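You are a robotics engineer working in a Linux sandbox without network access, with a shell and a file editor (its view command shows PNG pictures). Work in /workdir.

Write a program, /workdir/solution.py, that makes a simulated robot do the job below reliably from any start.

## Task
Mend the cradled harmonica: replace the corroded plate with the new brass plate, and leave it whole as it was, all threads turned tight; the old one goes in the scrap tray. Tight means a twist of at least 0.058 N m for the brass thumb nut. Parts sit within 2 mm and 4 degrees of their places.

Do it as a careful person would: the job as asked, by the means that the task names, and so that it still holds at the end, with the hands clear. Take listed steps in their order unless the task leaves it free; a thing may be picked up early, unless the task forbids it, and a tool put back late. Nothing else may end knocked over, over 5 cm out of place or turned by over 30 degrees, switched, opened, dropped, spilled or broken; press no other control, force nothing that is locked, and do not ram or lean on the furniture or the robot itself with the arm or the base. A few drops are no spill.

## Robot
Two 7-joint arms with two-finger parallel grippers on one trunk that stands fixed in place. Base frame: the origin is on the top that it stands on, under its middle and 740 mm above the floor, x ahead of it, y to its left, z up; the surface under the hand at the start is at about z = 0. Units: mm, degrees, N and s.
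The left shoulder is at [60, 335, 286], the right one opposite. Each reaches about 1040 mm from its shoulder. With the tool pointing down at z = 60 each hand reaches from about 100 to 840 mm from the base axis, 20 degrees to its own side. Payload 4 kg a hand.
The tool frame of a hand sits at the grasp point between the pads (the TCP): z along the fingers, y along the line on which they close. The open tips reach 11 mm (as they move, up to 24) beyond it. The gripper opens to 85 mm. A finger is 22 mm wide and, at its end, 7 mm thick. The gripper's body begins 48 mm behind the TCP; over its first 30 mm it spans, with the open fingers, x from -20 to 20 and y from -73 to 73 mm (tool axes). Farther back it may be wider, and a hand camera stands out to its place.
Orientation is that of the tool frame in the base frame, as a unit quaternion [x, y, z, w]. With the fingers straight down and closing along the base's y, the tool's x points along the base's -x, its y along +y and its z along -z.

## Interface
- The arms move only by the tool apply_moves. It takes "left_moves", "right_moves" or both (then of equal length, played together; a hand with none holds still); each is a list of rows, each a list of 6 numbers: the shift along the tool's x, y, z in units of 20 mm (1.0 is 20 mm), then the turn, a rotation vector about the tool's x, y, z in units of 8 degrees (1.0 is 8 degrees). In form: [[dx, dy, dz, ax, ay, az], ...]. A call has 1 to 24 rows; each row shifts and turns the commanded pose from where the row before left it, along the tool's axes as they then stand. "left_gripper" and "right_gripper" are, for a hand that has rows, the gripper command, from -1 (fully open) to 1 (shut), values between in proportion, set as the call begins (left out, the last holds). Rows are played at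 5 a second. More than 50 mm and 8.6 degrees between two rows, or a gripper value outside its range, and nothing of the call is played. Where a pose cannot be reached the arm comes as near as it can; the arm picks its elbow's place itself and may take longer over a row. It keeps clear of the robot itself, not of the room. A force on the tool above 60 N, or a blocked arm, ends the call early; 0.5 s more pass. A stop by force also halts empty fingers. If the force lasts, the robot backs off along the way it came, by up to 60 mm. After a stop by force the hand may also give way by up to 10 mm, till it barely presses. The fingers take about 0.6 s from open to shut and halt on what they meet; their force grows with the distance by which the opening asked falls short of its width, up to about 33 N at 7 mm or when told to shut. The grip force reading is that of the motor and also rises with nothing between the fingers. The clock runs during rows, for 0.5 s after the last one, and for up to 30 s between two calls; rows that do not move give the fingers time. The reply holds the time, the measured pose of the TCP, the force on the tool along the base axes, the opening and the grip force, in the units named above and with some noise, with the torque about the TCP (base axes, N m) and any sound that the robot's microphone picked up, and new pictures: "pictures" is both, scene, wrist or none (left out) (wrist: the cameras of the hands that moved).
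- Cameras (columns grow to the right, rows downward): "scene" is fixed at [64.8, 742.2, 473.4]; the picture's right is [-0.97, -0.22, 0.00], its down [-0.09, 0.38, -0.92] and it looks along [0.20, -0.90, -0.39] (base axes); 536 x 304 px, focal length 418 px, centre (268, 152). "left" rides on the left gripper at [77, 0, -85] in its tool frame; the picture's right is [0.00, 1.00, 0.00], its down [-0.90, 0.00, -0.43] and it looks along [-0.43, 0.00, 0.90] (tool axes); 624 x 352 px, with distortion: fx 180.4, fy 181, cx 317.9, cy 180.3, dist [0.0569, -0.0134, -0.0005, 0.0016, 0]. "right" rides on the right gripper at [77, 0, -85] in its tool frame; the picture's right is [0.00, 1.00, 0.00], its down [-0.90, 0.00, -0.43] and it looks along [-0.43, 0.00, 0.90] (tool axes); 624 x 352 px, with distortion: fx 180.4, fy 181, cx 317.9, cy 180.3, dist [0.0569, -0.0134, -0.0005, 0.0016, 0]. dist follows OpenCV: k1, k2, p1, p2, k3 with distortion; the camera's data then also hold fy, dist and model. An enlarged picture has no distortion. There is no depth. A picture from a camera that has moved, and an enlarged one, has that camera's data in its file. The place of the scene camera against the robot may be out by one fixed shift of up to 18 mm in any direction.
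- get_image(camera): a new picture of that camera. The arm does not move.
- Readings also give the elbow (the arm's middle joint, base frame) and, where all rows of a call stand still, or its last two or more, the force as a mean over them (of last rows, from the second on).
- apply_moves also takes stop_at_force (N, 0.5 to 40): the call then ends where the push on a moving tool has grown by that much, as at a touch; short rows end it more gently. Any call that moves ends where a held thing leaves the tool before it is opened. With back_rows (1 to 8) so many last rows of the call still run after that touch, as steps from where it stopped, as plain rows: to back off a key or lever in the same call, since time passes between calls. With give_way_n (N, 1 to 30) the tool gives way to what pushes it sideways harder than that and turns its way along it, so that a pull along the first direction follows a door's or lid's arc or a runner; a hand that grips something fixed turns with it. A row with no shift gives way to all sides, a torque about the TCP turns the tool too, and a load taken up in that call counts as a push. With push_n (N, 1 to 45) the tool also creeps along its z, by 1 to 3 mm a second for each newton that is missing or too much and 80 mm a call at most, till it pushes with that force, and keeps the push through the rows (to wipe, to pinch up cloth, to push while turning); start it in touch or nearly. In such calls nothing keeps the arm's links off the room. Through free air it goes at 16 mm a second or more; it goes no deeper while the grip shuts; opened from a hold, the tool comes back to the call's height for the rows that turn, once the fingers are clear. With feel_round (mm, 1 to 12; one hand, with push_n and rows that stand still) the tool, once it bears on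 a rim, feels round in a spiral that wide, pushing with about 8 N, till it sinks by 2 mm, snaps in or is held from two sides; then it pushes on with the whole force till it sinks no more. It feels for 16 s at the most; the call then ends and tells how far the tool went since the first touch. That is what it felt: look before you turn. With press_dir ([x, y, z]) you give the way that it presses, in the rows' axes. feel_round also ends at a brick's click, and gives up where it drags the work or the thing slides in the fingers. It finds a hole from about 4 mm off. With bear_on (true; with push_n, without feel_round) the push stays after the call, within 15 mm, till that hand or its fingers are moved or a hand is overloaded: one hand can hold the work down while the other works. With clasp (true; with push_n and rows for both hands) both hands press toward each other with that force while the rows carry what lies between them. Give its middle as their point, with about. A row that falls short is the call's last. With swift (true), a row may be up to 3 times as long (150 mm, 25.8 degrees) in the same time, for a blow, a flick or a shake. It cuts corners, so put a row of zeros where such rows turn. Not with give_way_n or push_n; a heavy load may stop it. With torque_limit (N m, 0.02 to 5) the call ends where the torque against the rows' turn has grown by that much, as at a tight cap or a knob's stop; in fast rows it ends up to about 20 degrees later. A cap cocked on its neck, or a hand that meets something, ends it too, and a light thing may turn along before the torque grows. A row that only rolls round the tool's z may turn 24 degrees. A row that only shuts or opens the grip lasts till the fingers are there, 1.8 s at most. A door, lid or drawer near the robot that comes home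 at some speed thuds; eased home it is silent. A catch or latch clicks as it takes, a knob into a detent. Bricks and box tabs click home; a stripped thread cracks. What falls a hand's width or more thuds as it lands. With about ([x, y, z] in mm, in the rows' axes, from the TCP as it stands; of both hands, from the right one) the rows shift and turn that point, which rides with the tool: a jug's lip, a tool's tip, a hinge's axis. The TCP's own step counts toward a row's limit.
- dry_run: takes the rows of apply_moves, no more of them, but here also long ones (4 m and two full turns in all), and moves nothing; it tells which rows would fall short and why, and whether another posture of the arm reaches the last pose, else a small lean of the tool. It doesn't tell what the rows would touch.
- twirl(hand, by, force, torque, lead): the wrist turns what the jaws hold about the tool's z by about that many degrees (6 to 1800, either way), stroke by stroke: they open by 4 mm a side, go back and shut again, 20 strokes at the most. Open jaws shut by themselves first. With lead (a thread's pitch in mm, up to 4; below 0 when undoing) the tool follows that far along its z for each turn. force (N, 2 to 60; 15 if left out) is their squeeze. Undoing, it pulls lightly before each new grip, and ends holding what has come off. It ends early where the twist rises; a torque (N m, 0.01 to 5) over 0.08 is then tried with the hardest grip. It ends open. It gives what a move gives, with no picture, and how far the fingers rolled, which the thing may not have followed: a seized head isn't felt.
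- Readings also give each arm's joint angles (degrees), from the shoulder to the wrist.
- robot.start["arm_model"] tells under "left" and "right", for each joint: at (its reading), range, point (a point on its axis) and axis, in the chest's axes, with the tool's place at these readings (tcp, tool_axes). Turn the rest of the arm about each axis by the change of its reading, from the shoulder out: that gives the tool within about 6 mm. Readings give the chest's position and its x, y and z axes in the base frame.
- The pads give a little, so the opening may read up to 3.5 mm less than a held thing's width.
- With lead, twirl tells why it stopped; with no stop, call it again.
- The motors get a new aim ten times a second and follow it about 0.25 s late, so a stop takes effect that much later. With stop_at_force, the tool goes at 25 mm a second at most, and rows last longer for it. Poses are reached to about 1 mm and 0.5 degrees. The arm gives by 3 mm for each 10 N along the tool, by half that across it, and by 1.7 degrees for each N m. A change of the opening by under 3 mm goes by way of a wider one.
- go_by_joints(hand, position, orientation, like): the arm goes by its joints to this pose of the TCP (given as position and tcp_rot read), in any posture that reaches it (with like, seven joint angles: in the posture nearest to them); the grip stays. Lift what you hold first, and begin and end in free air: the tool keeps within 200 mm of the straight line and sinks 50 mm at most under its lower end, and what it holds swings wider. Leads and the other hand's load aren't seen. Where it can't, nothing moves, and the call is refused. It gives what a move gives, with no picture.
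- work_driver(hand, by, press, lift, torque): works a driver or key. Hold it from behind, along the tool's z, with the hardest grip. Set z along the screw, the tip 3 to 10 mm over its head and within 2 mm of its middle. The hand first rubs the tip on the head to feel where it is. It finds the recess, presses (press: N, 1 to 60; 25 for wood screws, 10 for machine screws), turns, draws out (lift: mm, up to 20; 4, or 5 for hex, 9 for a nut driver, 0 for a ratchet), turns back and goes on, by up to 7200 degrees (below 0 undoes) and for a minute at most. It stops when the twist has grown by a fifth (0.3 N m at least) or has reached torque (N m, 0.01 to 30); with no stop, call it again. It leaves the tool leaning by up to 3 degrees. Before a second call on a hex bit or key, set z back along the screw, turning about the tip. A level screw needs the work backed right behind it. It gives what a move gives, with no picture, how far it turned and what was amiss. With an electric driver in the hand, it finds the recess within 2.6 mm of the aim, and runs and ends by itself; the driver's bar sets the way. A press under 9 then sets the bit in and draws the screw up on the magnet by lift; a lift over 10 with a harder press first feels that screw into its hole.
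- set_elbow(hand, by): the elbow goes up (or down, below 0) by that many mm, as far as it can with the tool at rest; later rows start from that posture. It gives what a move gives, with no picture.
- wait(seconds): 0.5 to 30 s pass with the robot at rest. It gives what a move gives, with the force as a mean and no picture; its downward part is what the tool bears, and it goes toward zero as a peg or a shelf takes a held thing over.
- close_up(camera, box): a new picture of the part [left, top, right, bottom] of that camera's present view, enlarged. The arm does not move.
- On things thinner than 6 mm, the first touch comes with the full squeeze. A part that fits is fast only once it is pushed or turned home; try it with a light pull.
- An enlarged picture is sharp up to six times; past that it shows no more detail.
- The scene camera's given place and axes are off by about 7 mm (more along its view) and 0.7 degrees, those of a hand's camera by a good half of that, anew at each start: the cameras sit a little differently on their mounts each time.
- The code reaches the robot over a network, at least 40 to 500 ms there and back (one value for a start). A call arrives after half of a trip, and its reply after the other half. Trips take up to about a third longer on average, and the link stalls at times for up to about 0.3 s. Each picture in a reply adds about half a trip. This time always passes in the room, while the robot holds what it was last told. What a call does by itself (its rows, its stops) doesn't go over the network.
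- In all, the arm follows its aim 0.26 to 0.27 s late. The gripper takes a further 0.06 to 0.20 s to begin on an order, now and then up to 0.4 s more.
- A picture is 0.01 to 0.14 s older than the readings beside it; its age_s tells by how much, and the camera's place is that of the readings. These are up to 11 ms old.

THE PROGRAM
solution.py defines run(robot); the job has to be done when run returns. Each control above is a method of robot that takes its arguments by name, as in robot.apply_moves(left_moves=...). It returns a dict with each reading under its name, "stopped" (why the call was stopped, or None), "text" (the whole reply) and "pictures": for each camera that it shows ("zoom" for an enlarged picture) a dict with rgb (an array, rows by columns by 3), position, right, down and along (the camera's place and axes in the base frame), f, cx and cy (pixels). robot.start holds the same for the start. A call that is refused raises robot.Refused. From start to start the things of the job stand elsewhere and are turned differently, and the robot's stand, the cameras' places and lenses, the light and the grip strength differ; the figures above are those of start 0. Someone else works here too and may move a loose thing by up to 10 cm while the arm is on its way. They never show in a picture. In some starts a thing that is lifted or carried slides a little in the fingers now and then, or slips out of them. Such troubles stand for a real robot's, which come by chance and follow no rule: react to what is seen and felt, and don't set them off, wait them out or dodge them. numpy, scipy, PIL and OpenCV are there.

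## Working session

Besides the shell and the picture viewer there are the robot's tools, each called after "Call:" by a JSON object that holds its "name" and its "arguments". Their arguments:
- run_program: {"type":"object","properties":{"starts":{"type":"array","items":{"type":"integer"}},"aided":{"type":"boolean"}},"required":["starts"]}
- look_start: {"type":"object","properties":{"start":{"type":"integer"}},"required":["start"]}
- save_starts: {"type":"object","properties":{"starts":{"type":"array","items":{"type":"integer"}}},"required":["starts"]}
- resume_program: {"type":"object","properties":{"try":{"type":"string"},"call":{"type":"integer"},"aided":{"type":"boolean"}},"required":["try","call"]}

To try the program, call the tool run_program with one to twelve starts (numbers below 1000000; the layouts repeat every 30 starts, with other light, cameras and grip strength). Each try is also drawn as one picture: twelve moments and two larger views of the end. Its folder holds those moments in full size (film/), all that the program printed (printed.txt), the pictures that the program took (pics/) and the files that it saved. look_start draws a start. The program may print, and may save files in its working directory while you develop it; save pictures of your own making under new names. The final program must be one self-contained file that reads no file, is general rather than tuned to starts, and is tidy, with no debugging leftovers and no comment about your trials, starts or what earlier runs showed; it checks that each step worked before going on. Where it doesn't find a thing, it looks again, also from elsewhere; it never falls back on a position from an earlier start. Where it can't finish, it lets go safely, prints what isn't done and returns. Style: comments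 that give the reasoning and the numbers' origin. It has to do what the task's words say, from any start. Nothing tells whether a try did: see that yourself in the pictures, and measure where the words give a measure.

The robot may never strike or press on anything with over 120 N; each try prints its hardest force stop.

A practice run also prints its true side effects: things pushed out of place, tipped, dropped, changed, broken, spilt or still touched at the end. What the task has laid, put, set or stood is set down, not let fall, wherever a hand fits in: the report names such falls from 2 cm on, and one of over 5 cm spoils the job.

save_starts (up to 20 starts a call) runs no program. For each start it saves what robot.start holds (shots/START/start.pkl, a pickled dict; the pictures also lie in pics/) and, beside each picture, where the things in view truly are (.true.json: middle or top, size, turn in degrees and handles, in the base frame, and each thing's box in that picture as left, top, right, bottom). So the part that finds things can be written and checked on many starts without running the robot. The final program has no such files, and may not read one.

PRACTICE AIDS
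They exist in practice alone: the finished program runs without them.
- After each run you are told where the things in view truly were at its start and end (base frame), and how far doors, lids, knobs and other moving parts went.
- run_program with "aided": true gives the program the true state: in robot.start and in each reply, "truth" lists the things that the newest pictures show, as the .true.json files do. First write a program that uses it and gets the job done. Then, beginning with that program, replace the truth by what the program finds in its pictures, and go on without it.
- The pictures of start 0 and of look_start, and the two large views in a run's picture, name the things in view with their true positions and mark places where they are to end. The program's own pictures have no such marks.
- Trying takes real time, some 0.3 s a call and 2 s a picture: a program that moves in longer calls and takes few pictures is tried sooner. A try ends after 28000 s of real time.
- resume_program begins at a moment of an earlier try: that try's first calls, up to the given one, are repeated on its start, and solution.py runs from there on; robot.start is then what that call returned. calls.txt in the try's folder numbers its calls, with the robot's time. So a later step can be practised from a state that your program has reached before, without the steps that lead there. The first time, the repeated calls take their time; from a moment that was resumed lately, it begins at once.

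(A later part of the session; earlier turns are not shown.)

Call:
{"name": "run_program", "arguments": {"starts": [15,19,20,21,22,23,24,25,26,31,28,13], "aided": true}}

```text
start 15: the program ran to its end; ended at 1173 s after 623 calls; force stops 0; side effects: none; picture: runs/050_start15/film.png
truly, at the start (base frame, mm): brass plate middle [212.0, -120.0, 18.0], turned -90.0 degrees; wooden comb middle [217.0, 95.0, 33.0], turned -90.0 degrees; silver plate middle [217.0, 95.0, 39.0], turned -90.0 degrees; top cover middle [217.0, 95.0, 43.0], turned -90.0 degrees; brass thumb nut middle [217.0, 168.0, 47.0], turned -90.0 degrees; brass thumb nut middle [217.0, 22.0, 47.0], turned -90.0 degrees; corroded plate middle [217.0, 95.0, 28.0], turned -90.0 degrees; harp scrap top [317.0, -115.0, 13.0], turned -90.0 degrees; harmonica leaflet middle [513.0, 157.0, 133.0], turned -81.0 degrees; scrap tray middle [317.0, -115.0, 19.0], turned -90.0 degrees; repair board middle [262.0, 95.0, 13.0], turned -90.0 degrees; red plug middle [459.0, 469.0, 6.0], turned -90.0 degrees; blue plug middle [459.0, -278.0, 6.0], turned -90.0 degrees; red patch lead middle [362.0, 492.0, 3.0]; blue patch lead middle [362.0, -301.0, 3.0]; trackball ball middle [239.0, -301.0, 31.0], turned 84.0 degrees
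truly, at the end (base frame, mm): brass plate middle [218.0, 95.0, 28.0], turned -90.0 degrees; wooden comb middle [217.0, 95.0, 33.0], turned -90.0 degrees; silver plate middle [217.0, 95.0, 39.0], turned -90.0 degrees; top cover middle [217.0, 95.0, 43.0], turned -90.0 degrees; brass thumb nut middle [217.0, 168.0, 47.0], turned -93.0 degrees; brass thumb nut middle [217.0, 22.0, 47.0], turned -93.0 degrees; corroded plate middle [318.0, -118.0, 14.0], turned -90.0 degrees; harp scrap top [318.0, -115.0, 13.0], turned -90.0 degrees; scrap tray middle [318.0, -115.0, 19.0], turned -90.0 degrees; blue patch lead middle [362.0, -301.0, 3.0]; trackball ball middle [239.0, -301.0, 31.0], turned 84.0 degrees; blue plug middle [459.0, -278.0, 6.0], turned -90.0 degrees; small white dish middle [239.0, -301.0, 10.0], turned -96.0 degrees; red t-shirt middle [347.0, 683.0, 48.0]; blue plug middle [459.0, -323.0, 6.0], turned -90.0 degrees; repair board middle [262.0, 95.0, 13.0], turned -90.0 degrees
The harmonica is mended and the corroded plate is in the tray.

start 19: the program ran to its end; ended at 1360 s after 672 calls; force stops 0; side effects: none; picture: runs/050_start19/film.png
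truly, at the start (base frame, mm): brass plate middle [212.0, -120.0, 18.0], turned -90.0 degrees; wooden comb middle [217.0, 95.0, 33.0], turned -90.0 degrees; silver plate middle [217.0, 95.0, 39.0], turned -90.0 degrees; top cover middle [217.0, 95.0, 43.0], turned -90.0 degrees; brass thumb nut middle [217.0, 168.0, 47.0], turned -90.0 degrees; brass thumb nut middle [217.0, 22.0, 47.0], turned -90.0 degrees; corroded plate middle [217.0, 95.0, 28.0], turned -90.0 degrees; harp scrap top [317.0, -115.0, 13.0], turned -90.0 degrees; scrap tray middle [317.0, -115.0, 19.0], turned -90.0 degrees; harmonica leaflet middle [488.0, 171.0, 133.0], turned -91.0 degrees; blue plug middle [459.0, -278.0, 6.0], turned -90.0 degrees; blue patch lead middle [362.0, -301.0, 3.0]; blue plug middle [459.0, -324.0, 6.0], turned -90.0 degrees; red plug middle [459.0, 468.0, 6.0], turned -90.0 degrees; trackball ball middle [231.0, -315.0, 31.0], turned 93.0 degrees; red plug middle [459.0, 514.0, 6.0], turned -90.0 degrees
truly, at the end (base frame, mm): brass plate middle [218.0, 95.0, 28.0], turned -90.0 degrees; wooden comb middle [218.0, 95.0, 33.0], turned -90.0 degrees; silver plate middle [218.0, 95.0, 39.0], turned -90.0 degrees; top cover middle [218.0, 95.0, 43.0], turned -90.0 degrees; brass thumb nut middle [218.0, 168.0, 47.0], turned -117.0 degrees; brass thumb nut middle [218.0, 22.0, 47.0], turned -142.0 degrees; corroded plate middle [318.0, -118.0, 14.0], turned -89.0 degrees; harp scrap top [318.0, -115.0, 13.0], turned -90.0 degrees; scrap tray middle [318.0, -115.0, 19.0], turned -90.0 degrees; blue patch lead middle [362.0, -301.0, 3.0]; blue plug middle [459.0, -278.0, 6.0], turned -90.0 degrees; trackball ball middle [231.0, -315.0, 31.0], turned 93.0 degrees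; red t-shirt middle [347.0, 683.0, 48.0]; small white dish middle [231.0, -315.0, 10.0], turned -87.0 degrees; blue plug middle [459.0, -324.0, 6.0], turned -90.0 degrees; repair board middle [263.0, 95.0, 13.0], turned -90.0 degrees
The harmonica is mended and the corroded plate is in the tray.

start 20: the program ran to its end; ended at 448 s after 240 calls; force stops 0; side effects: none; picture: runs/050_start20/film.png
truly, at the start (base frame, mm): brass plate middle [212.0, -120.0, 18.0], turned -90.0 degrees; wooden comb middle [217.0, 95.0, 33.0], turned -90.0 degrees; silver plate middle [217.0, 95.0, 39.0], turned -90.0 degrees; top cover middle [217.0, 95.0, 43.0], turned -90.0 degrees; brass thumb nut middle [217.0, 168.0, 47.0], turned -90.0 degrees; brass thumb nut middle [217.0, 22.0, 47.0], turned -90.0 degrees; corroded plate middle [217.0, 95.0, 28.0], turned -90.0 degrees; harp scrap top [317.0, -115.0, 13.0], turned -90.0 degrees; harmonica leaflet middle [508.0, 132.0, 133.0], turned -96.0 degrees; red plug middle [459.0, 469.0, 6.0], turned -90.0 degrees; scrap tray middle [317.0, -115.0, 19.0], turned -90.0 degrees; red plug middle [459.0, 514.0, 6.0], turned -90.0 degrees; red patch lead middle [362.0, 492.0, 3.0]; repair board middle [262.0, 95.0, 13.0], turned -90.0 degrees; lower cover middle [217.0, 95.0, 34.0], turned -90.0 degrees; blue plug middle [459.0, -278.0, 6.0], turned -90.0 degrees
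truly, at the end (base frame, mm): brass plate middle [212.0, -120.0, 18.0], turned -90.0 degrees; wooden comb middle [217.0, 95.0, 34.0], turned -90.0 degrees; silver plate middle [215.0, 73.0, 45.0], turned -90.0 degrees; top cover middle [324.0, 141.0, 12.0], turned -90.0 degrees; brass thumb nut middle [216.0, 215.0, 15.0], turned 158.0 degrees; brass thumb nut middle [216.0, -18.0, 15.0], turned 157.0 degrees; corroded plate middle [217.0, 94.0, 28.0], turned -90.0 degrees; harp scrap top [317.0, -115.0, 13.0], turned -90.0 degrees; lower cover middle [216.0, 94.0, 34.0], turned -90.0 degrees; repair board middle [262.0, 95.0, 13.0], turned -90.0 degrees; scrap tray middle [317.0, -115.0, 19.0], turned -90.0 degrees; trackball ball middle [213.0, -282.0, 31.0], turned 81.0 degrees; red t-shirt middle [347.0, 683.0, 48.0]; harmonica leaflet middle [508.0, 132.0, 133.0], turned -96.0 degrees; small white dish middle [213.0, -282.0, 10.0], turned -99.0 degrees; white tub middle [325.0, 675.0, 43.0], turned -90.0 degrees
silver plate: the harmonica isn't where it was
Stopped: the harmonica isn't to be seen. Not done: take off the silver plate, take off the comb, scrap the corroded plate, put on the brass plate, put on the comb, put on the silver plate, put on the top cover, tighten the right nut, tighten the left nut, check on the corroded plate

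start 21: the program ran to its end; ended at 1311 s after 665 calls; force stops 0; side effects: none; picture: runs/050_start21/film.png
truly, at the start (base frame, mm): brass plate middle [212.0, -120.0, 18.0], turned -90.0 degrees; wooden comb middle [217.0, 95.0, 33.0], turned -90.0 degrees; silver plate middle [217.0, 95.0, 39.0], turned -90.0 degrees; top cover middle [217.0, 95.0, 43.0], turned -90.0 degrees; brass thumb nut middle [217.0, 168.0, 47.0], turned -90.0 degrees; brass thumb nut middle [217.0, 22.0, 47.0], turned -90.0 degrees; corroded plate middle [217.0, 95.0, 28.0], turned -90.0 degrees; harp scrap top [317.0, -115.0, 13.0], turned -90.0 degrees; harmonica leaflet middle [513.0, 177.0, 133.0], turned -84.0 degrees; scrap tray middle [317.0, -115.0, 19.0], turned -90.0 degrees; blue plug middle [459.0, -278.0, 6.0], turned -90.0 degrees; blue patch lead middle [362.0, -301.0, 3.0]; blue plug middle [459.0, -324.0, 6.0], turned -90.0 degrees; repair board middle [262.0, 95.0, 13.0], turned -90.0 degrees; lower cover middle [217.0, 95.0, 34.0], turned -90.0 degrees; trackball ball middle [191.0, -298.0, 31.0], turned 82.0 degrees
truly, at the end (base frame, mm): brass plate middle [218.0, 96.0, 28.0], turned -90.0 degrees; wooden comb middle [217.0, 96.0, 33.0], turned -90.0 degrees; silver plate middle [217.0, 96.0, 39.0], turned -90.0 degrees; top cover middle [218.0, 96.0, 43.0], turned -90.0 degrees; brass thumb nut middle [217.0, 169.0, 47.0], turned -92.0 degrees; brass thumb nut middle [218.0, 23.0, 47.0], turned -92.0 degrees; corroded plate middle [316.0, -117.0, 14.0], turned -90.0 degrees; harp scrap top [317.0, -115.0, 13.0], turned -90.0 degrees; scrap tray middle [317.0, -115.0, 19.0], turned -90.0 degrees; blue patch lead middle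 [362.0, -301.0, 3.0]; blue plug middle [459.0, -278.0, 6.0], turned -90.0 degrees; trackball ball middle [191.0, -298.0, 31.0], turned 82.0 degrees; red t-shirt middle [347.0, 683.0, 48.0]; repair board middle [262.0, 95.0, 13.0], turned -90.0 degrees; lower cover middle [217.0, 96.0, 34.0], turned -90.0 degrees; blue plug middle [459.0, -324.0, 6.0], turned -90.0 degrees
right nut: it slipped out of the fingers
The harmonica is mended and the corroded plate is in the tray.

start 22: the program ran to its end; ended at 1113 s after 612 calls; force stops 0; side effects: none; picture: runs/050_start22/film.png
truly, at the start (base frame, mm): brass plate middle [212.0, -120.0, 18.0], turned -90.0 degrees; wooden comb middle [217.0, 95.0, 33.0], turned -90.0 degrees; top cover middle [217.0, 95.0, 43.0], turned -90.0 degrees; harp scrap top [317.0, -115.0, 13.0], turned -90.0 degrees; harmonica leaflet middle [480.0, 86.0, 133.0], turned -89.0 degrees; scrap tray middle [317.0, -115.0, 19.0], turned -90.0 degrees; red plug middle [459.0, 469.0, 6.0], turned -90.0 degrees; blue plug middle [459.0, -278.0, 6.0], turned -90.0 degrees; red plug middle [459.0, 514.0, 6.0], turned -90.0 degrees; blue patch lead middle [362.0, -301.0, 3.0]; blue plug middle [459.0, -323.0, 6.0], turned -90.0 degrees; red patch lead middle [362.0, 492.0, 3.0]; repair board middle [262.0, 95.0, 13.0], turned -90.0 degrees; trackball ball middle [232.0, -299.0, 31.0], turned 97.0 degrees; small white dish middle [232.0, -299.0, 10.0], turned -83.0 degrees
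truly, at the end (base frame, mm): brass plate middle [217.0, 95.0, 28.0], turned -90.0 degrees; wooden comb middle [217.0, 95.0, 33.0], turned -90.0 degrees; silver plate middle [217.0, 95.0, 39.0], turned -90.0 degrees; top cover middle [217.0, 95.0, 43.0], turned -90.0 degrees; brass thumb nut middle [216.0, 167.0, 47.0], turned -87.0 degrees; brass thumb nut middle [217.0, 21.0, 47.0], turned -95.0 degrees; corroded plate middle [315.0, -118.0, 14.0], turned -89.0 degrees; harp scrap top [316.0, -116.0, 13.0], turned -90.0 degrees; scrap tray middle [316.0, -116.0, 19.0], turned -90.0 degrees; harmonica leaflet middle [480.0, 86.0, 133.0], turned -89.0 degrees; blue patch lead middle [362.0, -301.0, 3.0]; trackball ball middle [232.0, -299.0, 31.0], turned 97.0 degrees; blue plug middle [459.0, -278.0, 6.0], turned -90.0 degrees; small white dish middle [232.0, -299.0, 10.0], turned -83.0 degrees; red t-shirt middle [347.0, 683.0, 48.0]; blue plug middle [459.0, -323.0, 6.0], turned -90.0 degrees
The harmonica is mended and the corroded plate is in the tray.

start 23: the program ran to its end; ended at 1135 s after 646 calls; force stops 0; side effects: none; picture: runs/050_start23/film.png
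truly, at the start (base frame, mm): brass plate middle [212.0, -120.0, 18.0], turned -90.0 degrees; wooden comb middle [217.0, 95.0, 33.0], turned -90.0 degrees; silver plate middle [217.0, 95.0, 39.0], turned -90.0 degrees; top cover middle [217.0, 95.0, 43.0], turned -90.0 degrees; brass thumb nut middle [217.0, 168.0, 47.0], turned -90.0 degrees; brass thumb nut middle [217.0, 22.0, 47.0], turned -90.0 degrees; corroded plate middle [217.0, 95.0, 28.0], turned -90.0 degrees; harp scrap top [317.0, -115.0, 13.0], turned -90.0 degrees; harmonica leaflet middle [502.0, 18.0, 133.0], turned -88.0 degrees; red plug middle [459.0, 468.0, 6.0], turned -90.0 degrees; scrap tray middle [317.0, -115.0, 19.0], turned -90.0 degrees; red plug middle [459.0, 514.0, 6.0], turned -90.0 degrees; red patch lead middle [362.0, 492.0, 3.0]; repair board middle [262.0, 95.0, 13.0], turned -90.0 degrees; blue plug middle [459.0, -278.0, 6.0], turned -90.0 degrees; blue patch lead middle [362.0, -301.0, 3.0]
truly, at the end (base frame, mm): brass plate middle [216.0, 94.0, 28.0], turned -90.0 degrees; wooden comb middle [217.0, 94.0, 33.0], turned -90.0 degrees; silver plate middle [217.0, 94.0, 39.0], turned -90.0 degrees; top cover middle [217.0, 94.0, 43.0], turned -90.0 degrees; brass thumb nut middle [216.0, 168.0, 47.0], turned -83.0 degrees; brass thumb nut middle [217.0, 22.0, 47.0], turned -90.0 degrees; corroded plate middle [309.0, -118.0, 14.0], turned -91.0 degrees; harp scrap top [312.0, -115.0, 13.0], turned -90.0 degrees; scrap tray middle [312.0, -115.0, 19.0], turned -90.0 degrees; harmonica leaflet middle [502.0, 18.0, 133.0], turned -88.0 degrees; blue patch lead middle [362.0, -301.0, 3.0]; blue plug middle [459.0, -278.0, 6.0], turned -90.0 degrees; trackball ball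 middle [236.0, -323.0, 31.0], turned 92.0 degrees; red t-shirt middle [347.0, 683.0, 48.0]; lower cover middle [217.0, 95.0, 34.0], turned -90.0 degrees; small white dish middle [236.0, -323.0, 10.0], turned -88.0 degrees
The harmonica is mended and the corroded plate is in the tray.

start 24: the program ran to its end; ended at 1339 s after 667 calls; force stops 0; side effects: none; picture: runs/050_start24/film.png
truly, at the start (base frame, mm): brass plate middle [212.0, -120.0, 18.0], turned -90.0 degrees; wooden comb middle [217.0, 95.0, 33.0], turned -90.0 degrees; silver plate middle [217.0, 95.0, 39.0], turned -90.0 degrees; top cover middle [217.0, 95.0, 43.0], turned -90.0 degrees; brass thumb nut middle [217.0, 168.0, 47.0], turned -90.0 degrees; brass thumb nut middle [217.0, 22.0, 47.0], turned -90.0 degrees; corroded plate middle [217.0, 95.0, 28.0], turned -90.0 degrees; harp scrap top [317.0, -115.0, 13.0], turned -90.0 degrees; harmonica leaflet middle [511.0, 144.0, 133.0], turned -84.0 degrees; scrap tray middle [317.0, -115.0, 19.0], turned -90.0 degrees; red plug middle [459.0, 468.0, 6.0], turned -90.0 degrees; repair board middle [262.0, 95.0, 13.0], turned -90.0 degrees; red plug middle [459.0, 514.0, 6.0], turned -90.0 degrees; red patch lead middle [362.0, 492.0, 3.0]; blue plug middle [459.0, -278.0, 6.0], turned -90.0 degrees; blue patch lead middle [362.0, -301.0, 3.0]
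truly, at the end (base frame, mm): brass plate middle [217.0, 95.0, 28.0], turned -90.0 degrees; wooden comb middle [217.0, 95.0, 33.0], turned -90.0 degrees; silver plate middle [217.0, 95.0, 39.0], turned -90.0 degrees; top cover middle [217.0, 94.0, 43.0], turned -89.0 degrees; brass thumb nut middle [216.0, 168.0, 47.0], turned -88.0 degrees; brass thumb nut middle [217.0, 22.0, 47.0], turned -85.0 degrees; corroded plate middle [311.0, -118.0, 14.0], turned -89.0 degrees; harp scrap top [314.0, -115.0, 13.0], turned -90.0 degrees; scrap tray middle [314.0, -115.0, 19.0], turned -90.0 degrees; blue patch lead middle [362.0, -301.0, 3.0]; blue plug middle [459.0, -278.0, 6.0], turned -90.0 degrees; trackball ball middle [209.0, -309.0, 31.0], turned 72.0 degrees; red t-shirt middle [347.0, 683.0, 48.0]; repair board middle [262.0, 95.0, 13.0], turned -90.0 degrees; small white dish middle [209.0, -309.0, 10.0], turned -108.0 degrees; blue plug middle [459.0, -324.0, 6.0], turned -90.0 degrees
The harmonica is mended and the corroded plate is in the tray.

start 25: the program ran to its end; ended at 1174 s after 650 calls; force stops 0; side effects: none; picture: runs/050_start25/film.png
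truly, at the start (base frame, mm): brass plate middle [212.0, -120.0, 18.0], turned -90.0 degrees; wooden comb middle [217.0, 95.0, 33.0], turned -90.0 degrees; silver plate middle [217.0, 95.0, 39.0], turned -90.0 degrees; top cover middle [217.0, 95.0, 43.0], turned -90.0 degrees; brass thumb nut middle [217.0, 168.0, 47.0], turned -90.0 degrees; brass thumb nut middle [217.0, 22.0, 47.0], turned -90.0 degrees; corroded plate middle [217.0, 95.0, 28.0], turned -90.0 degrees; harp scrap top [317.0, -115.0, 13.0], turned -90.0 degrees; harmonica leaflet middle [493.0, -14.0, 133.0], turned -89.0 degrees; scrap tray middle [317.0, -115.0, 19.0], turned -90.0 degrees; blue plug middle [459.0, -278.0, 6.0], turned -90.0 degrees; repair board middle [262.0, 95.0, 13.0], turned -90.0 degrees; lower cover middle [217.0, 95.0, 34.0], turned -90.0 degrees; blue patch lead middle [362.0, -301.0, 3.0]; blue plug middle [459.0, -323.0, 6.0], turned -90.0 degrees; red plug middle [459.0, 469.0, 6.0], turned -90.0 degrees
truly, at the end (base frame, mm): brass plate middle [217.0, 94.0, 28.0], turned -90.0 degrees; wooden comb middle [217.0, 93.0, 33.0], turned -90.0 degrees; silver plate middle [217.0, 93.0, 39.0], turned -89.0 degrees; top cover middle [217.0, 93.0, 43.0], turned -89.0 degrees; brass thumb nut middle [216.0, 167.0, 47.0], turned -114.0 degrees; brass thumb nut middle [217.0, 21.0, 47.0], turned 155.0 degrees; corroded plate middle [316.0, -119.0, 14.0], turned -89.0 degrees; harp scrap top [316.0, -117.0, 13.0], turned -90.0 degrees; scrap tray middle [316.0, -117.0, 19.0], turned -90.0 degrees; harmonica leaflet middle [493.0, -14.0, 133.0], turned -89.0 degrees; blue patch lead middle [362.0, -301.0, 3.0]; blue plug middle [459.0, -278.0, 6.0], turned -90.0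 degrees; trackball ball middle [211.0, -305.0, 31.0], turned 65.0 degrees; red t-shirt middle [347.0, 683.0, 48.0]; small white dish middle [211.0, -305.0, 10.0], turned -115.0 degrees; blue plug middle [459.0, -323.0, 6.0], turned -90.0 degrees
left nut: a move was stopped (stopped in row 3 (right hand): the force on the tool changed by as much as was asked; the commanded pose now lies on the row's line, as far along as the tool got)
The harmonica is mended and the corroded plate is in the tray.

start 26: the program ran to its end; ended at 1142 s after 640 calls; force stops 0; side effects: none; picture: runs/050_start26/film.png
truly, at the start (base frame, mm): brass plate middle [212.0, -120.0, 18.0], turned -90.0 degrees; wooden comb middle [217.0, 95.0, 33.0], turned -90.0 degrees; silver plate middle [217.0, 95.0, 39.0], turned -90.0 degrees; top cover middle [217.0, 95.0, 43.0], turned -90.0 degrees; brass thumb nut middle [217.0, 168.0, 47.0], turned -90.0 degrees; brass thumb nut middle [217.0, 22.0, 47.0], turned -90.0 degrees; corroded plate middle [217.0, 95.0, 28.0], turned -90.0 degrees; harp scrap top [317.0, -115.0, 13.0], turned -90.0 degrees; harmonica leaflet middle [487.0, -25.0, 133.0], turned -92.0 degrees; scrap tray middle [317.0, -115.0, 19.0], turned -90.0 degrees; blue plug middle [459.0, -278.0, 6.0], turned -90.0 degrees; blue plug middle [459.0, -323.0, 6.0], turned -90.0 degrees; blue patch lead middle [362.0, -301.0, 3.0]; repair board middle [262.0, 95.0, 13.0], turned -90.0 degrees; red plug middle [459.0, 469.0, 6.0], turned -90.0 degrees; red patch lead middle [362.0, 492.0, 3.0]
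truly, at the end (base frame, mm): brass plate middle [217.0, 95.0, 28.0], turned -90.0 degrees; wooden comb middle [217.0, 95.0, 33.0], turned -90.0 degrees; silver plate middle [217.0, 95.0, 39.0], turned -90.0 degrees; top cover middle [217.0, 95.0, 43.0], turned -90.0 degrees; brass thumb nut middle [216.0, 168.0, 47.0], turned -95.0 degrees; brass thumb nut middle [217.0, 22.0, 47.0], turned -92.0 degrees; corroded plate middle [319.0, -118.0, 14.0], turned -83.0 degrees; harp scrap top [317.0, -115.0, 13.0], turned -90.0 degrees; harmonica leaflet middle [487.0, -25.0, 133.0], turned -92.0 degrees; scrap tray middle [317.0, -115.0, 19.0], turned -90.0 degrees; blue patch lead middle [362.0, -301.0, 3.0]; blue plug middle [459.0, -278.0, 6.0], turned -90.0 degrees; trackball ball middle [191.0, -289.0, 31.0], turned 71.0 degrees; red t-shirt middle [347.0, 683.0, 48.0]; repair board middle [262.0, 95.0, 13.0], turned -90.0 degrees; small white dish middle [191.0, -289.0, 10.0], turned -109.0 degrees
corroded plate: it slipped out of the fingers
comb: the comb has slid in the fingers
The harmonica is mended and the corroded plate is in the tray.

start 31: the program ran to its end; ended at 1104 s after 548 calls; force stops 0; side effects: none; picture: runs/050_start31/film.png
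truly, at the start (base frame, mm): brass plate middle [212.0, -120.0, 18.0], turned -90.0 degrees; wooden comb middle [217.0, 95.0, 33.0], turned -90.0 degrees; silver plate middle [217.0, 95.0, 39.0], turned -90.0 degrees; top cover middle [217.0, 95.0, 43.0], turned -90.0 degrees; brass thumb nut middle [217.0, 168.0, 47.0], turned -90.0 degrees; brass thumb nut middle [217.0, 22.0, 47.0], turned -90.0 degrees; corroded plate middle [217.0, 95.0, 28.0], turned -90.0 degrees; harp scrap top [308.0, -48.0, 13.0], turned 98.0 degrees; harmonica leaflet middle [482.0, 27.0, 133.0], turned -89.0 degrees; scrap tray middle [308.0, -48.0, 19.0], turned 98.0 degrees; blue plug middle [459.0, -278.0, 6.0], turned -90.0 degrees; red plug middle [459.0, 468.0, 6.0], turned -90.0 degrees; blue plug middle [459.0, -324.0, 6.0], turned -90.0 degrees; blue patch lead middle [362.0, -301.0, 3.0]; red patch lead middle [362.0, 492.0, 3.0]; red plug middle [459.0, 514.0, 6.0], turned -90.0 degrees
truly, at the end (base frame, mm): brass plate middle [252.0, 98.0, 24.0], turned -101.0 degrees; wooden comb middle [254.0, 98.0, 30.0], turned -101.0 degrees; silver plate middle [257.0, 97.0, 35.0], turned -101.0 degrees; top cover middle [258.0, 98.0, 38.0], turned -101.0 degrees; brass thumb nut middle [216.0, 220.0, 15.0], turned 157.0 degrees; brass thumb nut middle [247.0, 26.0, 51.0], turned -92.0 degrees; corroded plate middle [303.0, -50.0, 14.0], turned -82.0 degrees; harp scrap top [305.0, -48.0, 13.0], turned 98.0 degrees; scrap tray middle [305.0, -48.0, 19.0], turned 98.0 degrees; lower cover middle [254.0, 98.0, 31.0], turned -101.0 degrees; trackball ball middle [244.0, -289.0, 31.0], turned 88.0 degrees; repair board middle [261.0, 96.0, 13.0], turned -90.0 degrees; small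 white dish middle [244.0, -289.0, 10.0], turned -92.0 degrees; harmonica leaflet middle [482.0, 27.0, 133.0], turned -89.0 degrees; blue patch lead middle [362.0, -301.0, 3.0]; red t-shirt middle [347.0, 683.0, 48.0]
right nut: a move was stopped (stopped in row 2 (right hand): the force on the tool changed by as much as was asked; the commanded pose now lies on the row's line, as far along as the tool got)
right nut: the harmonica isn't where it was
Stopped: the harmonica isn't to be seen. Not done: tighten the right nut, tighten the left nut, check on the corroded plate

start 28: the program ran to its end; ended at 1246 s after 683 calls; force stops 0; side effects: none; picture: runs/050_start28/film.png
truly, at the start (base frame, mm): brass plate middle [212.0, -70.0, 18.0], turned -90.0 degrees; wooden comb middle [217.0, 145.0, 33.0], turned -90.0 degrees; silver plate middle [217.0, 145.0, 39.0], turned -90.0 degrees; top cover middle [217.0, 145.0, 43.0], turned -90.0 degrees; brass thumb nut middle [217.0, 218.0, 47.0], turned -90.0 degrees; brass thumb nut middle [217.0, 72.0, 47.0], turned -90.0 degrees; corroded plate middle [217.0, 145.0, 28.0], turned -90.0 degrees; harp scrap top [317.0, -65.0, 13.0], turned -90.0 degrees; scrap tray middle [317.0, -65.0, 19.0], turned -90.0 degrees; red plug middle [459.0, 519.0, 6.0], turned -90.0 degrees; red plug middle [459.0, 564.0, 6.0], turned -90.0 degrees; harmonica leaflet middle [513.0, 195.0, 133.0], turned -83.0 degrees; red patch lead middle [362.0, 542.0, 3.0]; blue plug middle [459.0, -228.0, 6.0], turned -90.0 degrees; repair board middle [262.0, 145.0, 13.0], turned -90.0 degrees; lower cover middle [217.0, 145.0, 34.0], turned -90.0 degrees
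truly, at the end (base frame, mm): brass plate middle [217.0, 146.0, 28.0], turned -90.0 degrees; wooden comb middle [217.0, 146.0, 33.0], turned -90.0 degrees; silver plate middle [217.0, 146.0, 39.0], turned -90.0 degrees; top cover middle [217.0, 146.0, 43.0], turned -90.0 degrees; brass thumb nut middle [217.0, 219.0, 47.0], turned -98.0 degrees; brass thumb nut middle [217.0, 73.0, 47.0], turned -85.0 degrees; corroded plate middle [315.0, -67.0, 14.0], turned -91.0 degrees; harp scrap top [316.0, -64.0, 13.0], turned -90.0 degrees; scrap tray middle [316.0, -64.0, 19.0], turned -90.0 degrees; blue patch lead middle [362.0, -251.0, 3.0]; blue plug middle [459.0, -228.0, 6.0], turned -90.0 degrees; trackball ball middle [178.0, -249.0, 31.0], turned 64.0 degrees; repair board middle [262.0, 146.0, 13.0], turned -90.0 degrees; lower cover middle [217.0, 146.0, 34.0], turned -90.0 degrees; blue plug middle [459.0, -273.0, 6.0], turned -90.0 degrees; red t-shirt middle [347.0, 733.0, 48.0]
The harmonica is mended and the corroded plate is in the tray.

start 13: the program ran to its end; ended at 1094 s after 603 calls; force stops 0; side effects: none; picture: runs/050_start13/film.png
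truly, at the start (base frame, mm): brass plate middle [262.0, -170.0, 18.0], turned -90.0 degrees; wooden comb middle [267.0, 45.0, 33.0], turned -90.0 degrees; silver plate middle [267.0, 45.0, 39.0], turned -90.0 degrees; top cover middle [267.0, 45.0, 43.0], turned -90.0 degrees; brass thumb nut middle [267.0, 118.0, 47.0], turned -90.0 degrees; brass thumb nut middle [267.0, -28.0, 47.0], turned -90.0 degrees; corroded plate middle [267.0, 45.0, 28.0], turned -90.0 degrees; harp scrap top [367.0, -165.0, 13.0], turned -90.0 degrees; blue plug middle [509.0, -328.0, 6.0], turned -90.0 degrees; blue patch lead middle [412.0, -351.0, 3.0]; blue plug middle [509.0, -373.0, 6.0], turned -90.0 degrees; scrap tray middle [367.0, -165.0, 19.0], turned -90.0 degrees; harmonica leaflet middle [557.0, 126.0, 133.0], turned -83.0 degrees; trackball ball middle [227.0, -341.0, 31.0], turned 99.0 degrees; green t-shirt middle [369.0, -539.0, 50.0]; small white dish middle [227.0, -341.0, 10.0], turned -81.0 degrees
truly, at the end (base frame, mm): brass plate middle [267.0, 44.0, 28.0], turned -90.0 degrees; wooden comb middle [267.0, 44.0, 33.0], turned -90.0 degrees; silver plate middle [267.0, 44.0, 39.0], turned -90.0 degrees; top cover middle [267.0, 44.0, 43.0], turned -90.0 degrees; brass thumb nut middle [267.0, 117.0, 47.0], turned -90.0 degrees; brass thumb nut middle [267.0, -29.0, 47.0], turned -94.0 degrees; corroded plate middle [371.0, -164.0, 14.0], turned -90.0 degrees; harp scrap top [368.0, -165.0, 13.0], turned -90.0 degrees; scrap tray middle [368.0, -165.0, 19.0], turned -90.0 degrees; blue patch lead middle [412.0, -351.0, 3.0]; blue plug middle [509.0, -328.0, 6.0], turned -90.0 degrees; trackball ball middle [227.0, -341.0, 31.0], turned 99.0 degrees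; red t-shirt middle [397.0, 633.0, 48.0]; blue plug middle [509.0, -373.0, 6.0], turned -90.0 degrees; repair board middle [312.0, 45.0, 13.0], turned -90.0 degrees; small white dish middle [227.0, -341.0, 10.0], turned -81.0 degrees
The harmonica is mended and the corroded plate is in the tray.
```

```bash
cd /workdir; n=$(grep -n "grasp silver" runs/050_start20/log.txt | head -1 | cut -d: -f1); sed -n "$((n-8)),$((n+45))p" runs/050_start20/log.txt | cut -c1-230
```

```text
sed: invalid option -- '8'
Usage: sed [OPTION]... {script-only-if-no-other-script} [input-file]...

  -n, --quiet, --silent
                 suppress automatic printing of pattern space
      --debug
                 annotate program execution
  -e script, --expression=script
                 add the script to the commands to be executed
  -f script-file, --file=script-file
                 add the contents of script-file to the commands to be executed
  --follow-symlinks
                 follow symlinks when processing in place
  -i[SUFFIX], --in-place[=SUFFIX]
                 edit files in place (makes backup if SUFFIX supplied)
  -l N, --line-length=N
                 specify the desired line-wrap length for the 'l' command
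  --posix
                 disable all GNU extensions.
  -E, -r, --regexp-extended
                 use extended regular expressions in the script
                 (for portability use POSIX -E).
  -s, --separate
                 consider files as separate rather than as a single,
                 continuous long stream.
      --sandbox
                 operate in sandbox mode (disable e/r/w commands).
  -u, --unbuffered
                 load minimal amounts of data from the input files and flush
                 the output buffers more often
  -z, --null-data
                 separate lines by NUL characters
      --help     display this help and exit
      --version  output version information and exit

If no -e, --expression, -f, or --file option is given, then the first
non-option argument is taken as the sed script to interpret.  All
remaining arguments are names of input files; if no input files are
specified, then the standard input is read.

GNU sed home page: <https://www.gnu.org/software/sed/>.
General help using GNU software: <https://www.gnu.org/gethelp/>.
```

```bash
cd /workdir && n=$(grep -n "SETBACK" runs/050_start31/log.txt | head -1 | cut -d: -f1); sed -n "$((n-32)),$((n+22))p" runs/050_start31/log.txt | cut -c1-230
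```

```text
  #480 t983 n3 {'push_n': 1.5} p [216.1  20.8  70.1] h-67.6 F [1.2 1.2 2. ] T [0.07, -0.04, 0.0] w 12.9 g 17.5 J [80, 31, 20, 117, -19, 33, -114] 
JUMP brass plate [217.0, 94.0, 28.0] -> brasp [213, 90, 35] y-90 t31 z[26, 43] call 481 hand [217.6  22.1  70.3]
JUMP wooden comb [216.0, 95.0, 33.0] -> woodc [209, 90, 39] y-90 t31 z[27, 51] call 481 hand [217.6  22.1  70.3]
JUMP silver plate [216.0, 94.0, 39.0] -> silvp [206, 89, 44] y-90 t31 z[35, 52] call 481 hand [217.6  22.1  70.3]
JUMP top cover [217.0, 94.0, 43.0] -> topc [204, 90, 47] y-90 t31 z[37, 57] call 481 hand [217.6  22.1  70.3]
JUMP lower cover [217.0, 94.0, 34.0] -> lowec [209, 90, 40] y-90 t32 z[21, 59] call 481 hand [217.6  22.1  70.3]
JUMP nut brasn [200, 17, 53] y-86 t32 z[45, 62] call 481 hand [217.6  22.1  70.3]
  #481 t989 n15 {'right_': 0.51} p [217.6  22.1  70.8] h247.6 F [1.6 1.8 4.8] T [0.08, -0.03, 0.0] w 23.9 g 0.1 J [20, 67, -83, 115, 71, 74, 115] 
  #482 t990 n1 {'stop_a': 4} p [217.1  22.1  71.3] h247.6 F [1.7 1.  3.7] T [0.02, -0.03, -0.07] w 23.7 g 0.2 J [21, 67, -83, 114, 71, 75, 115] 
  #483 t991 n1 {'stop_a': 4} p [217.4  21.9  71.8] h247.7 F [1.6 1.5 2.4] T [0.02, 0.0, 0.02] w 23.7 g 0.0 J [20, 67, -83, 115, 71, 75, 115] 
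  #484 t992 n1 {'stop_a': 4} p [216.4  21.7  72. ] h247.6 F [1.8 1.6 2.6] T [0.07, -0.06, -0.02] w 23.7 g 0.0 J [21, 66, -83, 115, 71, 75, 115] 
JUMP brass plate [212.0, 90.0, 35.0] -> brasp [219, 88, 34] y-96 t32 z[24, 44] call 485 hand [217.2  19.9  73.4]
JUMP wooden comb [208.0, 90.0, 39.0] -> woodc [215, 89, 38] y-96 t32 z[25, 51] call 485 hand [217.2  19.9  73.4]
JUMP silver plate [205.0, 89.0, 44.0] -> silvp [212, 89, 43] y-96 t32 z[33, 53] call 485 hand [217.2  19.9  73.4]
JUMP top cover [203.0, 90.0, 47.0] -> topc [210, 90, 46] y-96 t32 z[35, 57] call 485 hand [217.2  19.9  73.4]
JUMP lower cover [208.0, 90.0, 40.0] -> lowec [215, 89, 39] y-96 t32 z[19, 59] call 485 hand [217.2  19.9  73.4]
  #485 t994 n2 {'right_': 0.79} p [217.2  19.9  73.9] h247.4 F [ 3.  -1.1  5.1] T [-0.06, -0.07, 0.01] w 12.0 g 8.8 J [21, 66, -83, 114, 70, 75, 115] 
JUMP brass plate [219.0, 88.0, 34.0] -> brasp [226, 87, 35] y-102 t26 z[26, 43] call 486 hand [219.7  18.7  73.8]
JUMP wooden comb [215.0, 89.0, 38.0] -> woodc [223, 89, 39] y-102 t26 z[27, 51] call 486 hand [219.7  18.7  73.8]
JUMP silver plate [212.0, 89.0, 43.0] -> silvp [220, 88, 44] y-102 t26 z[36, 53] call 486 hand [219.7  18.7  73.8]
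JUMP top cover [210.0, 90.0, 46.0] -> topc [219, 89, 48] y-102 t26 z[37, 58] call 486 hand [219.7  18.7  73.8]
JUMP lower cover [215.0, 89.0, 39.0] -> lowec [223, 88, 40] y-102 t26 z[21, 60] call 486 hand [219.7  18.7  73.8]
  #486 t996 n14 {'torque': 0.06} p [219.7  18.7  74.3] h238.2 F [ 3.1 -2.9  5.3] T [0.02, 0.03, -0.01] w 10.6 g 0.1 J [21, 62, -78, 114, 67, 70, 108] ['stopped in row 2 (right hand): the torque grew by the amount asked; the comman
TRUE brasn [201, 18, 53] y-98 t26 z[45, 61] | brasn [216, 220, 15] y157 t0 z[9, 20] | brasp [226, 87, 35] y-102 t26 z[26, 43] | corrp [302, -50, 14] y-82 t0 z[13, 15] | lowec [223, 88, 40] y-102 t26 z[21, 60] | repab [261, 96, 13]
JUMP brass plate [226.0, 87.0, 35.0] -> brasp [228, 98, 35] y-104 t25 z[26, 43] call 487 hand [218.9  18.2  72.9]
JUMP wooden comb [223.0, 89.0, 39.0] -> woodc [225, 100, 39] y-104 t25 z[27, 51] call 487 hand [218.9  18.2  72.9]
JUMP silver plate [220.0, 88.0, 44.0] -> silvp [223, 99, 44] y-104 t25 z[36, 53] call 487 hand [218.9  18.2  72.9]
JUMP top cover [219.0, 89.0, 48.0] -> topc [221, 100, 48] y-104 t25 z[38, 58] call 487 hand [218.9  18.2  72.9]
JUMP lower cover [223.0, 88.0, 40.0] -> lowec [225, 99, 40] y-104 t25 z[21, 60] call 487 hand [218.9  18.2  72.9]
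JUMP nut brasn [201, 30, 53] y-95 t25 z[45, 61] call 487 hand [218.9  18.2  72.9]
  #487 t998 n4 {'right_': 0.51} p [218.9  18.2  73.4] h179.5 F [ 1.4 -0.2  1. ] T [-0.03, 0.02, 0.01] w 22.5 g 0.1 J [36, 39, -42, 115, 40, 42, 74] 
  #488 t999 n2 {'stop_a': 4} p [218.5  19.2  73.7] h179.5 F [ 2.  -1.5  2.3] T [0.01, -0.01, -0.03] w 21.8 g 0.0 J [36, 38, -42, 115, 40, 41, 74] ["stopped in row 2 (right hand): the force on the tool changed by as much as was ask
SETBACK screw_on right nut a move was stopped (stopped in row 2 (right hand): the force on the tool changed by as much as was asked; the commanded pose now lies on the row's line, as far along as the tool got)
TRUE brasn [200, 31, 53] y-92 t26 z[45, 62] | brasp [229, 100, 35] y-105 t26 z[26, 44] | lowec [225, 101, 41] y-105 t26 z[21, 60] | scrat [304, -47, 19] y98 t0 z[9, 29] | silvp [223, 101, 45] y-105 t26 z[36, 53] | topc [221, 102, 
JUMP wooden comb [225.0, 101.0, 39.0] -> woodc [226, 106, 39] y-105 t24 z[27, 52] call 489 hand [218.8  18.8  72.8]
JUMP nut brasn [201, 36, 53] y-92 t24 z[45, 62] call 489 hand [218.8  18.8  72.8]
  #489 t1001 n2 {'right_': 0.35} p [218.8  18.8  73.3] h179.5 F [ 1.6 -1.4  2.2] T [-0.02, -0.05, -0.03] w 28.6 g 0.2 J [36, 38, -42, 115, 41, 41, 74] 
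JUMP brass plate [229.0, 104.0, 35.0] -> brasp [239, 103, 30] y-109 t12 z[20, 41] call 490 hand [217.3  19.5  88.7]
JUMP wooden comb [226.0, 106.0, 39.0] -> woodc [240, 104, 36] y-109 t12 z[22, 50] call 490 hand [217.3  19.5  88.7]
JUMP silver plate [224.0, 105.0, 45.0] -> silvp [241, 103, 42] y-109 t12 z[32, 52] call 490 hand [217.3  19.5  88.7]
JUMP top cover [222.0, 106.0, 48.0] -> topc [242, 103, 45] y-109 t12 z[33, 57] call 490 hand [217.3  19.5  88.7]
JUMP lower cover [226.0, 105.0, 41.0] -> lowec [240, 103, 37] y-109 t12 z[15, 59] call 490 hand [217.3  19.5  88.7]
JUMP nut brasn [220, 35, 58] y-95 t12 z[51, 65] call 490 hand [217.3  19.5  88.7]
  #490 t1002 n2  p [217.3  19.5  89.2] h179.5 F [0.1 0.1 0.7] T [0.01, -0.01, 0.02] w 28.0 g 0.8 J [34, 37, -44, 114, 38, 43, 76] 
JUMP brass plate [239.0, 103.0, 30.0] -> brasp [252, 98, 24] y-101 t24 z[11, 38] call 491 hand [217.5  18.9  89.3]
JUMP wooden comb [240.0, 104.0, 36.0] -> woodc [254, 98, 30] y-101 t24 z[13, 47] call 491 hand [217.5  18.9  89.3]
JUMP silver plate [241.0, 103.0, 42.0] -> silvp [257, 97, 35] y-101 t24 z[22, 48] call 491 hand [217.5  18.9  89.3]
JUMP top cover [242.0, 103.0, 45.0] -> topc [258, 98, 38] y-101 t24 z[23, 53] call 491 hand [217.5  18.9  89.3]
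JUMP lower cover [240.0, 103.0, 37.0] -> lowec [254, 98, 31] y-101 t24 z[6, 55] call 491 hand [217.5  18.9  89.3]
JUMP nut brasn [247, 26, 51] y-92 t24 z[43, 59] call 491 hand [217.5  18.9  89.3]
  #491 t1004 n4  p [217.5  18.9  89.8] h89.8 F [-0.1  0.5  0.3] T [-0.03, 0.0, 0.02] w 28.0 g 0.0 J [80, 29, 20, 116, -16, 37, 40] 
  #492 t1006 n5  p [215.  -72.3  91.4] h90.1 F [-0.5 -0.2  0.4] T [-0.02, -0.03, 0.01] w 28.0 g 0.0 J [74, 21, 19, 131, -14, 29, 46] 
  #493 close_up [272, 0, 377, 106]
ring (2.25, 6.6) score 0.60 at None from [215.92  21.29  53.2 ]
SETBACK screw_on right nut the harmonica isn't where it was
```

```bash
cd /workdir && n=$(grep -n "#481" runs/050_start31/log.txt | head -1 | cut -d: -f1); sed -n "$((n-44)),$((n-7))p" runs/050_start31/log.txt | cut -c1-200
```

```text
nut top [215.57 -17.17  20.18]
  #452 t926 n6 {'right_': 0.55} p [214.8 -18.5  88.5] h89.8 F [ 0.8  0.  -0.3] T [0.02, 0.0, 0.0] w 18.8 g 0.1 J [43, 28, -26, 121, 22, 34, 3] 
  #453 t929 n4 {'stop_a': 4} p [216.4 -17.5  48.5] h89.8 F [0.1 0.2 0.5] T [-0.04, 0.03, -0.02] w 18.8 g 0.0 J [46, 34, -22, 123, 27, 27, 0] 
  #454 t930 n1 {'stop_a': 4} p [216.6 -17.3  48.9] h89.8 F [-0.5 -0.4  0.3] T [-0.03, 0.0, 0.0] w 18.8 g 0.0 J [46, 34, -22, 123, 27, 27, 0] 
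  #455 t931 n1 {'stop_a': 4} p [216.  -17.8  48.7] h90.2 F [ 0.1 -0.2  0.4] T [0.01, 0.0, -0.01] w 18.8 g 0.1 J [47, 33, -21, 123, 27, 27, 0] 
  #456 t932 n1 {'stop_a': 4} p [215.9 -17.9  48.5] h90.2 F [-0.3  0.1  0.3] T [-0.01, -0.03, 0.0] w 18.8 g 0.0 J [47, 33, -21, 123, 27, 27, 0] 
  #457 t933 n1 {'stop_a': 4} p [215.5 -17.   48.6] h90.2 F [0.6 0.4 0.1] T [0.02, -0.03, 0.01] w 18.8 g 0.0 J [47, 33, -21, 123, 27, 27, 0] 
  #458 t937 n12 {'push_n': 1.5} p [214.8 -17.1  41.6] h90.2 F [-0.1 -0.  -0.1] T [0.03, 0.03, 0.01] w 18.8 g 0.0 J [48, 34, -20, 123, 28, 25, -1] 
  #459 t939 n6 {'push_n': 1.5} p [215.2 -17.1  38.2] h90.2 F [-0.   0.3 -0.2] T [0.02, -0.01, -0.02] w 18.8 g 0.1 J [48, 35, -20, 124, 28, 25, -1] 
  #460 t940 n3 {'push_n': 1.5} p [215.3 -16.9  37.5] h90.2 F [ 0.5  0.3 -0.1] T [-0.04, 0.03, -0.02] w 18.8 g 0.1 J [49, 35, -20, 124, 28, 25, -1] 
  #461 t942 n3 {'push_n': 1.5} p [215.4 -17.   35.1] h90.2 F [ 0.3 -0.2  0.1] T [-0.03, 0.01, 0.02] w 18.8 g 0.0 J [49, 35, -19, 124, 28, 24, -1] 
overlap 0.0 0 9.3
  #462 t944 n2 {'right_': 0.81} p [215.5 -16.9  35.1] h90.2 F [-0.1 -0.   0.1] T [0.0, 0.01, 0.01] w 12.9 g 17.1 J [49, 35, -19, 124, 28, 24, -1] 
  #463 t945 n2  p [215.5 -16.9  35.2] h90.2 F [-0.4 -0.2  0.1] T [-0.01, 0.0, 0.01] w 12.9 g 17.9 J [49, 35, -19, 124, 28, 24, -1] 
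grasp right nut 12.9 shift [ 0.27  0.07 26.2 ] lean 0
  #464 t947 n5 {'push_n': 1.5} p [215.3 -16.7  37.4] h90.2 F [-0.2  0.   0.2] T [0.0, -0.01, 0.02] w 12.9 g 17.1 J [49, 35, -20, 124, 28, 25, -1] 
  #465 t948 n3 {'push_n': 1.5} p [215.1 -16.9  39.7] h90.2 F [-0.1  0.  -0.1] T [-0.05, -0.03, 0.02] w 12.9 g 17.4 J [48, 35, -20, 124, 28, 25, -1] 
  #466 t950 n4  p [215.1 -16.9  39.7] h90.2 F [ 0.4  0.2 -0. ] T [0.0, 0.01, -0.02] w 12.9 g 17.8 J [48, 35, -20, 124, 28, 25, -1] 
pull right nut True -0.04
  #467 t952 n4  p [215.4 -17.   79.9] h90.2 F [1.2 0.7 0. ] T [0.02, -0.05, -0.01] w 12.9 g 16.8 J [44, 29, -25, 122, 23, 32, 2] 
TRUE brasn [215, -17, 60] y157 t0 z[54, 65]
  #468 t955 n4 {'stop_a': 4} p [216.  -72.7  78.9] h89.7 F [0.6 0.4 0.4] T [-0.01, -0.03, 0.01] w 12.9 g 17.1 J [37, 26, -26, 130, 23, 27, 6] 
  #469 t956 n2 {'stop_a': 4} p [216.  -72.6  78.8] h89.7 F [ 0.  -0.5 -0.1] T [0.02, -0.02, -0.03] w 12.9 g 17.0 J [37, 26, -26, 130, 23, 27, 6] 
  #470 close_up [267, 0, 377, 106]
ring (1.0, 2.0) score 0.81 at [215.9   21.12  47.5 ] from [215.75  21.42  47.5 ]
  #471 close_up [269, 182, 373, 254]
ring (2.25,) score 1.00 at [215.29 -73.44  63.6 ] from [215.89 -72.54  63.6 ]
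  #472 t962 n21 {'stop_a': 4} p [215.   20.3  77.3] h247.3 F [-1.1 -0.5  0. ] T [0.0, 0.01, 0.01] w 12.9 g 17.2 J [25, 49, -64, 115, 57, 55, 126] 
  #473 t963 n1 {'stop_a': 4} p [215.2  20.6  76.3] h247.2 F [-0.1  0.6 -0.2] T [0.04, 0.01, -0.02] w 12.9 g 17.1 J [25, 49, -64, 115, 57, 54, 126] 
  #474 t967 n12 {'push_n': 1.5} p [215.8  21.   71.2] h247.7 F [1.  0.4 0.6] T [0.06, -0.03, 0.03] w 12.9 g 17.5 J [25, 50, -63, 115, 58, 54, 126] 
  #475 t969 n6 {'push_n': 1.5} p [215.7  20.9  71.2] h247.6 F [1.9 0.6 1.6] T [0.06, -0.07, -0.03] w 12.9 g 17.8 J [25, 50, -63, 115, 58, 54, 126] 
nut foot 45.0 [0.67 0.2 ] inside [-0.89 -0.61 15.2 ]
  #476 t974 n40 {'push_n': 2, 'about': [-0.8879820924786841, -0.6053082255661147, 15.200537899745841]} p [216.7  21.6  70.5] h58.2 F [-0.8 -0.2  2.4] T [0.02, 0.07, -0.02] w 12.9 g 16.7 J [54, 32, -15
  #477 t979 n40 {'push_n': 2, 'about': [-0.8879820924786841, -0.6053082255661147, 15.200537899745841]} p [216.4  21.   70.3] h-67.6 F [1.5 0.9 1.9] T [0.04, -0.03, 0.03] w 12.9 g 17.3 J [80, 31, 20, 1
  #478 t980 n3 {'push_n': 1.5} p [216.3  21.   70.5] h-67.6 F [ 1.5  1.7 -1.4] T [0.02, -0.06, 0.0] w 12.9 g 16.9 J [80, 31, 20, 117, -19, 33, -114] 
  #479 t982 n4  p [216.   21.1  70.7] h-67.6 F [ 1.9  1.7 -2.6] T [0.02, -0.12, 0.01] w 12.9 g 16.7 J [80, 31, 20, 117, -19, 33, -114] 
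pull right nut False -2.58
  #480 t983 n3 {'push_n': 1.5} p [216.1  20.8  70.1] h-67.6 F [1.2 1.2 2. ] T [0.07, -0.04, 0.0] w 12.9 g 17.5 J [80, 31, 20, 117, -19, 33, -114] 
```

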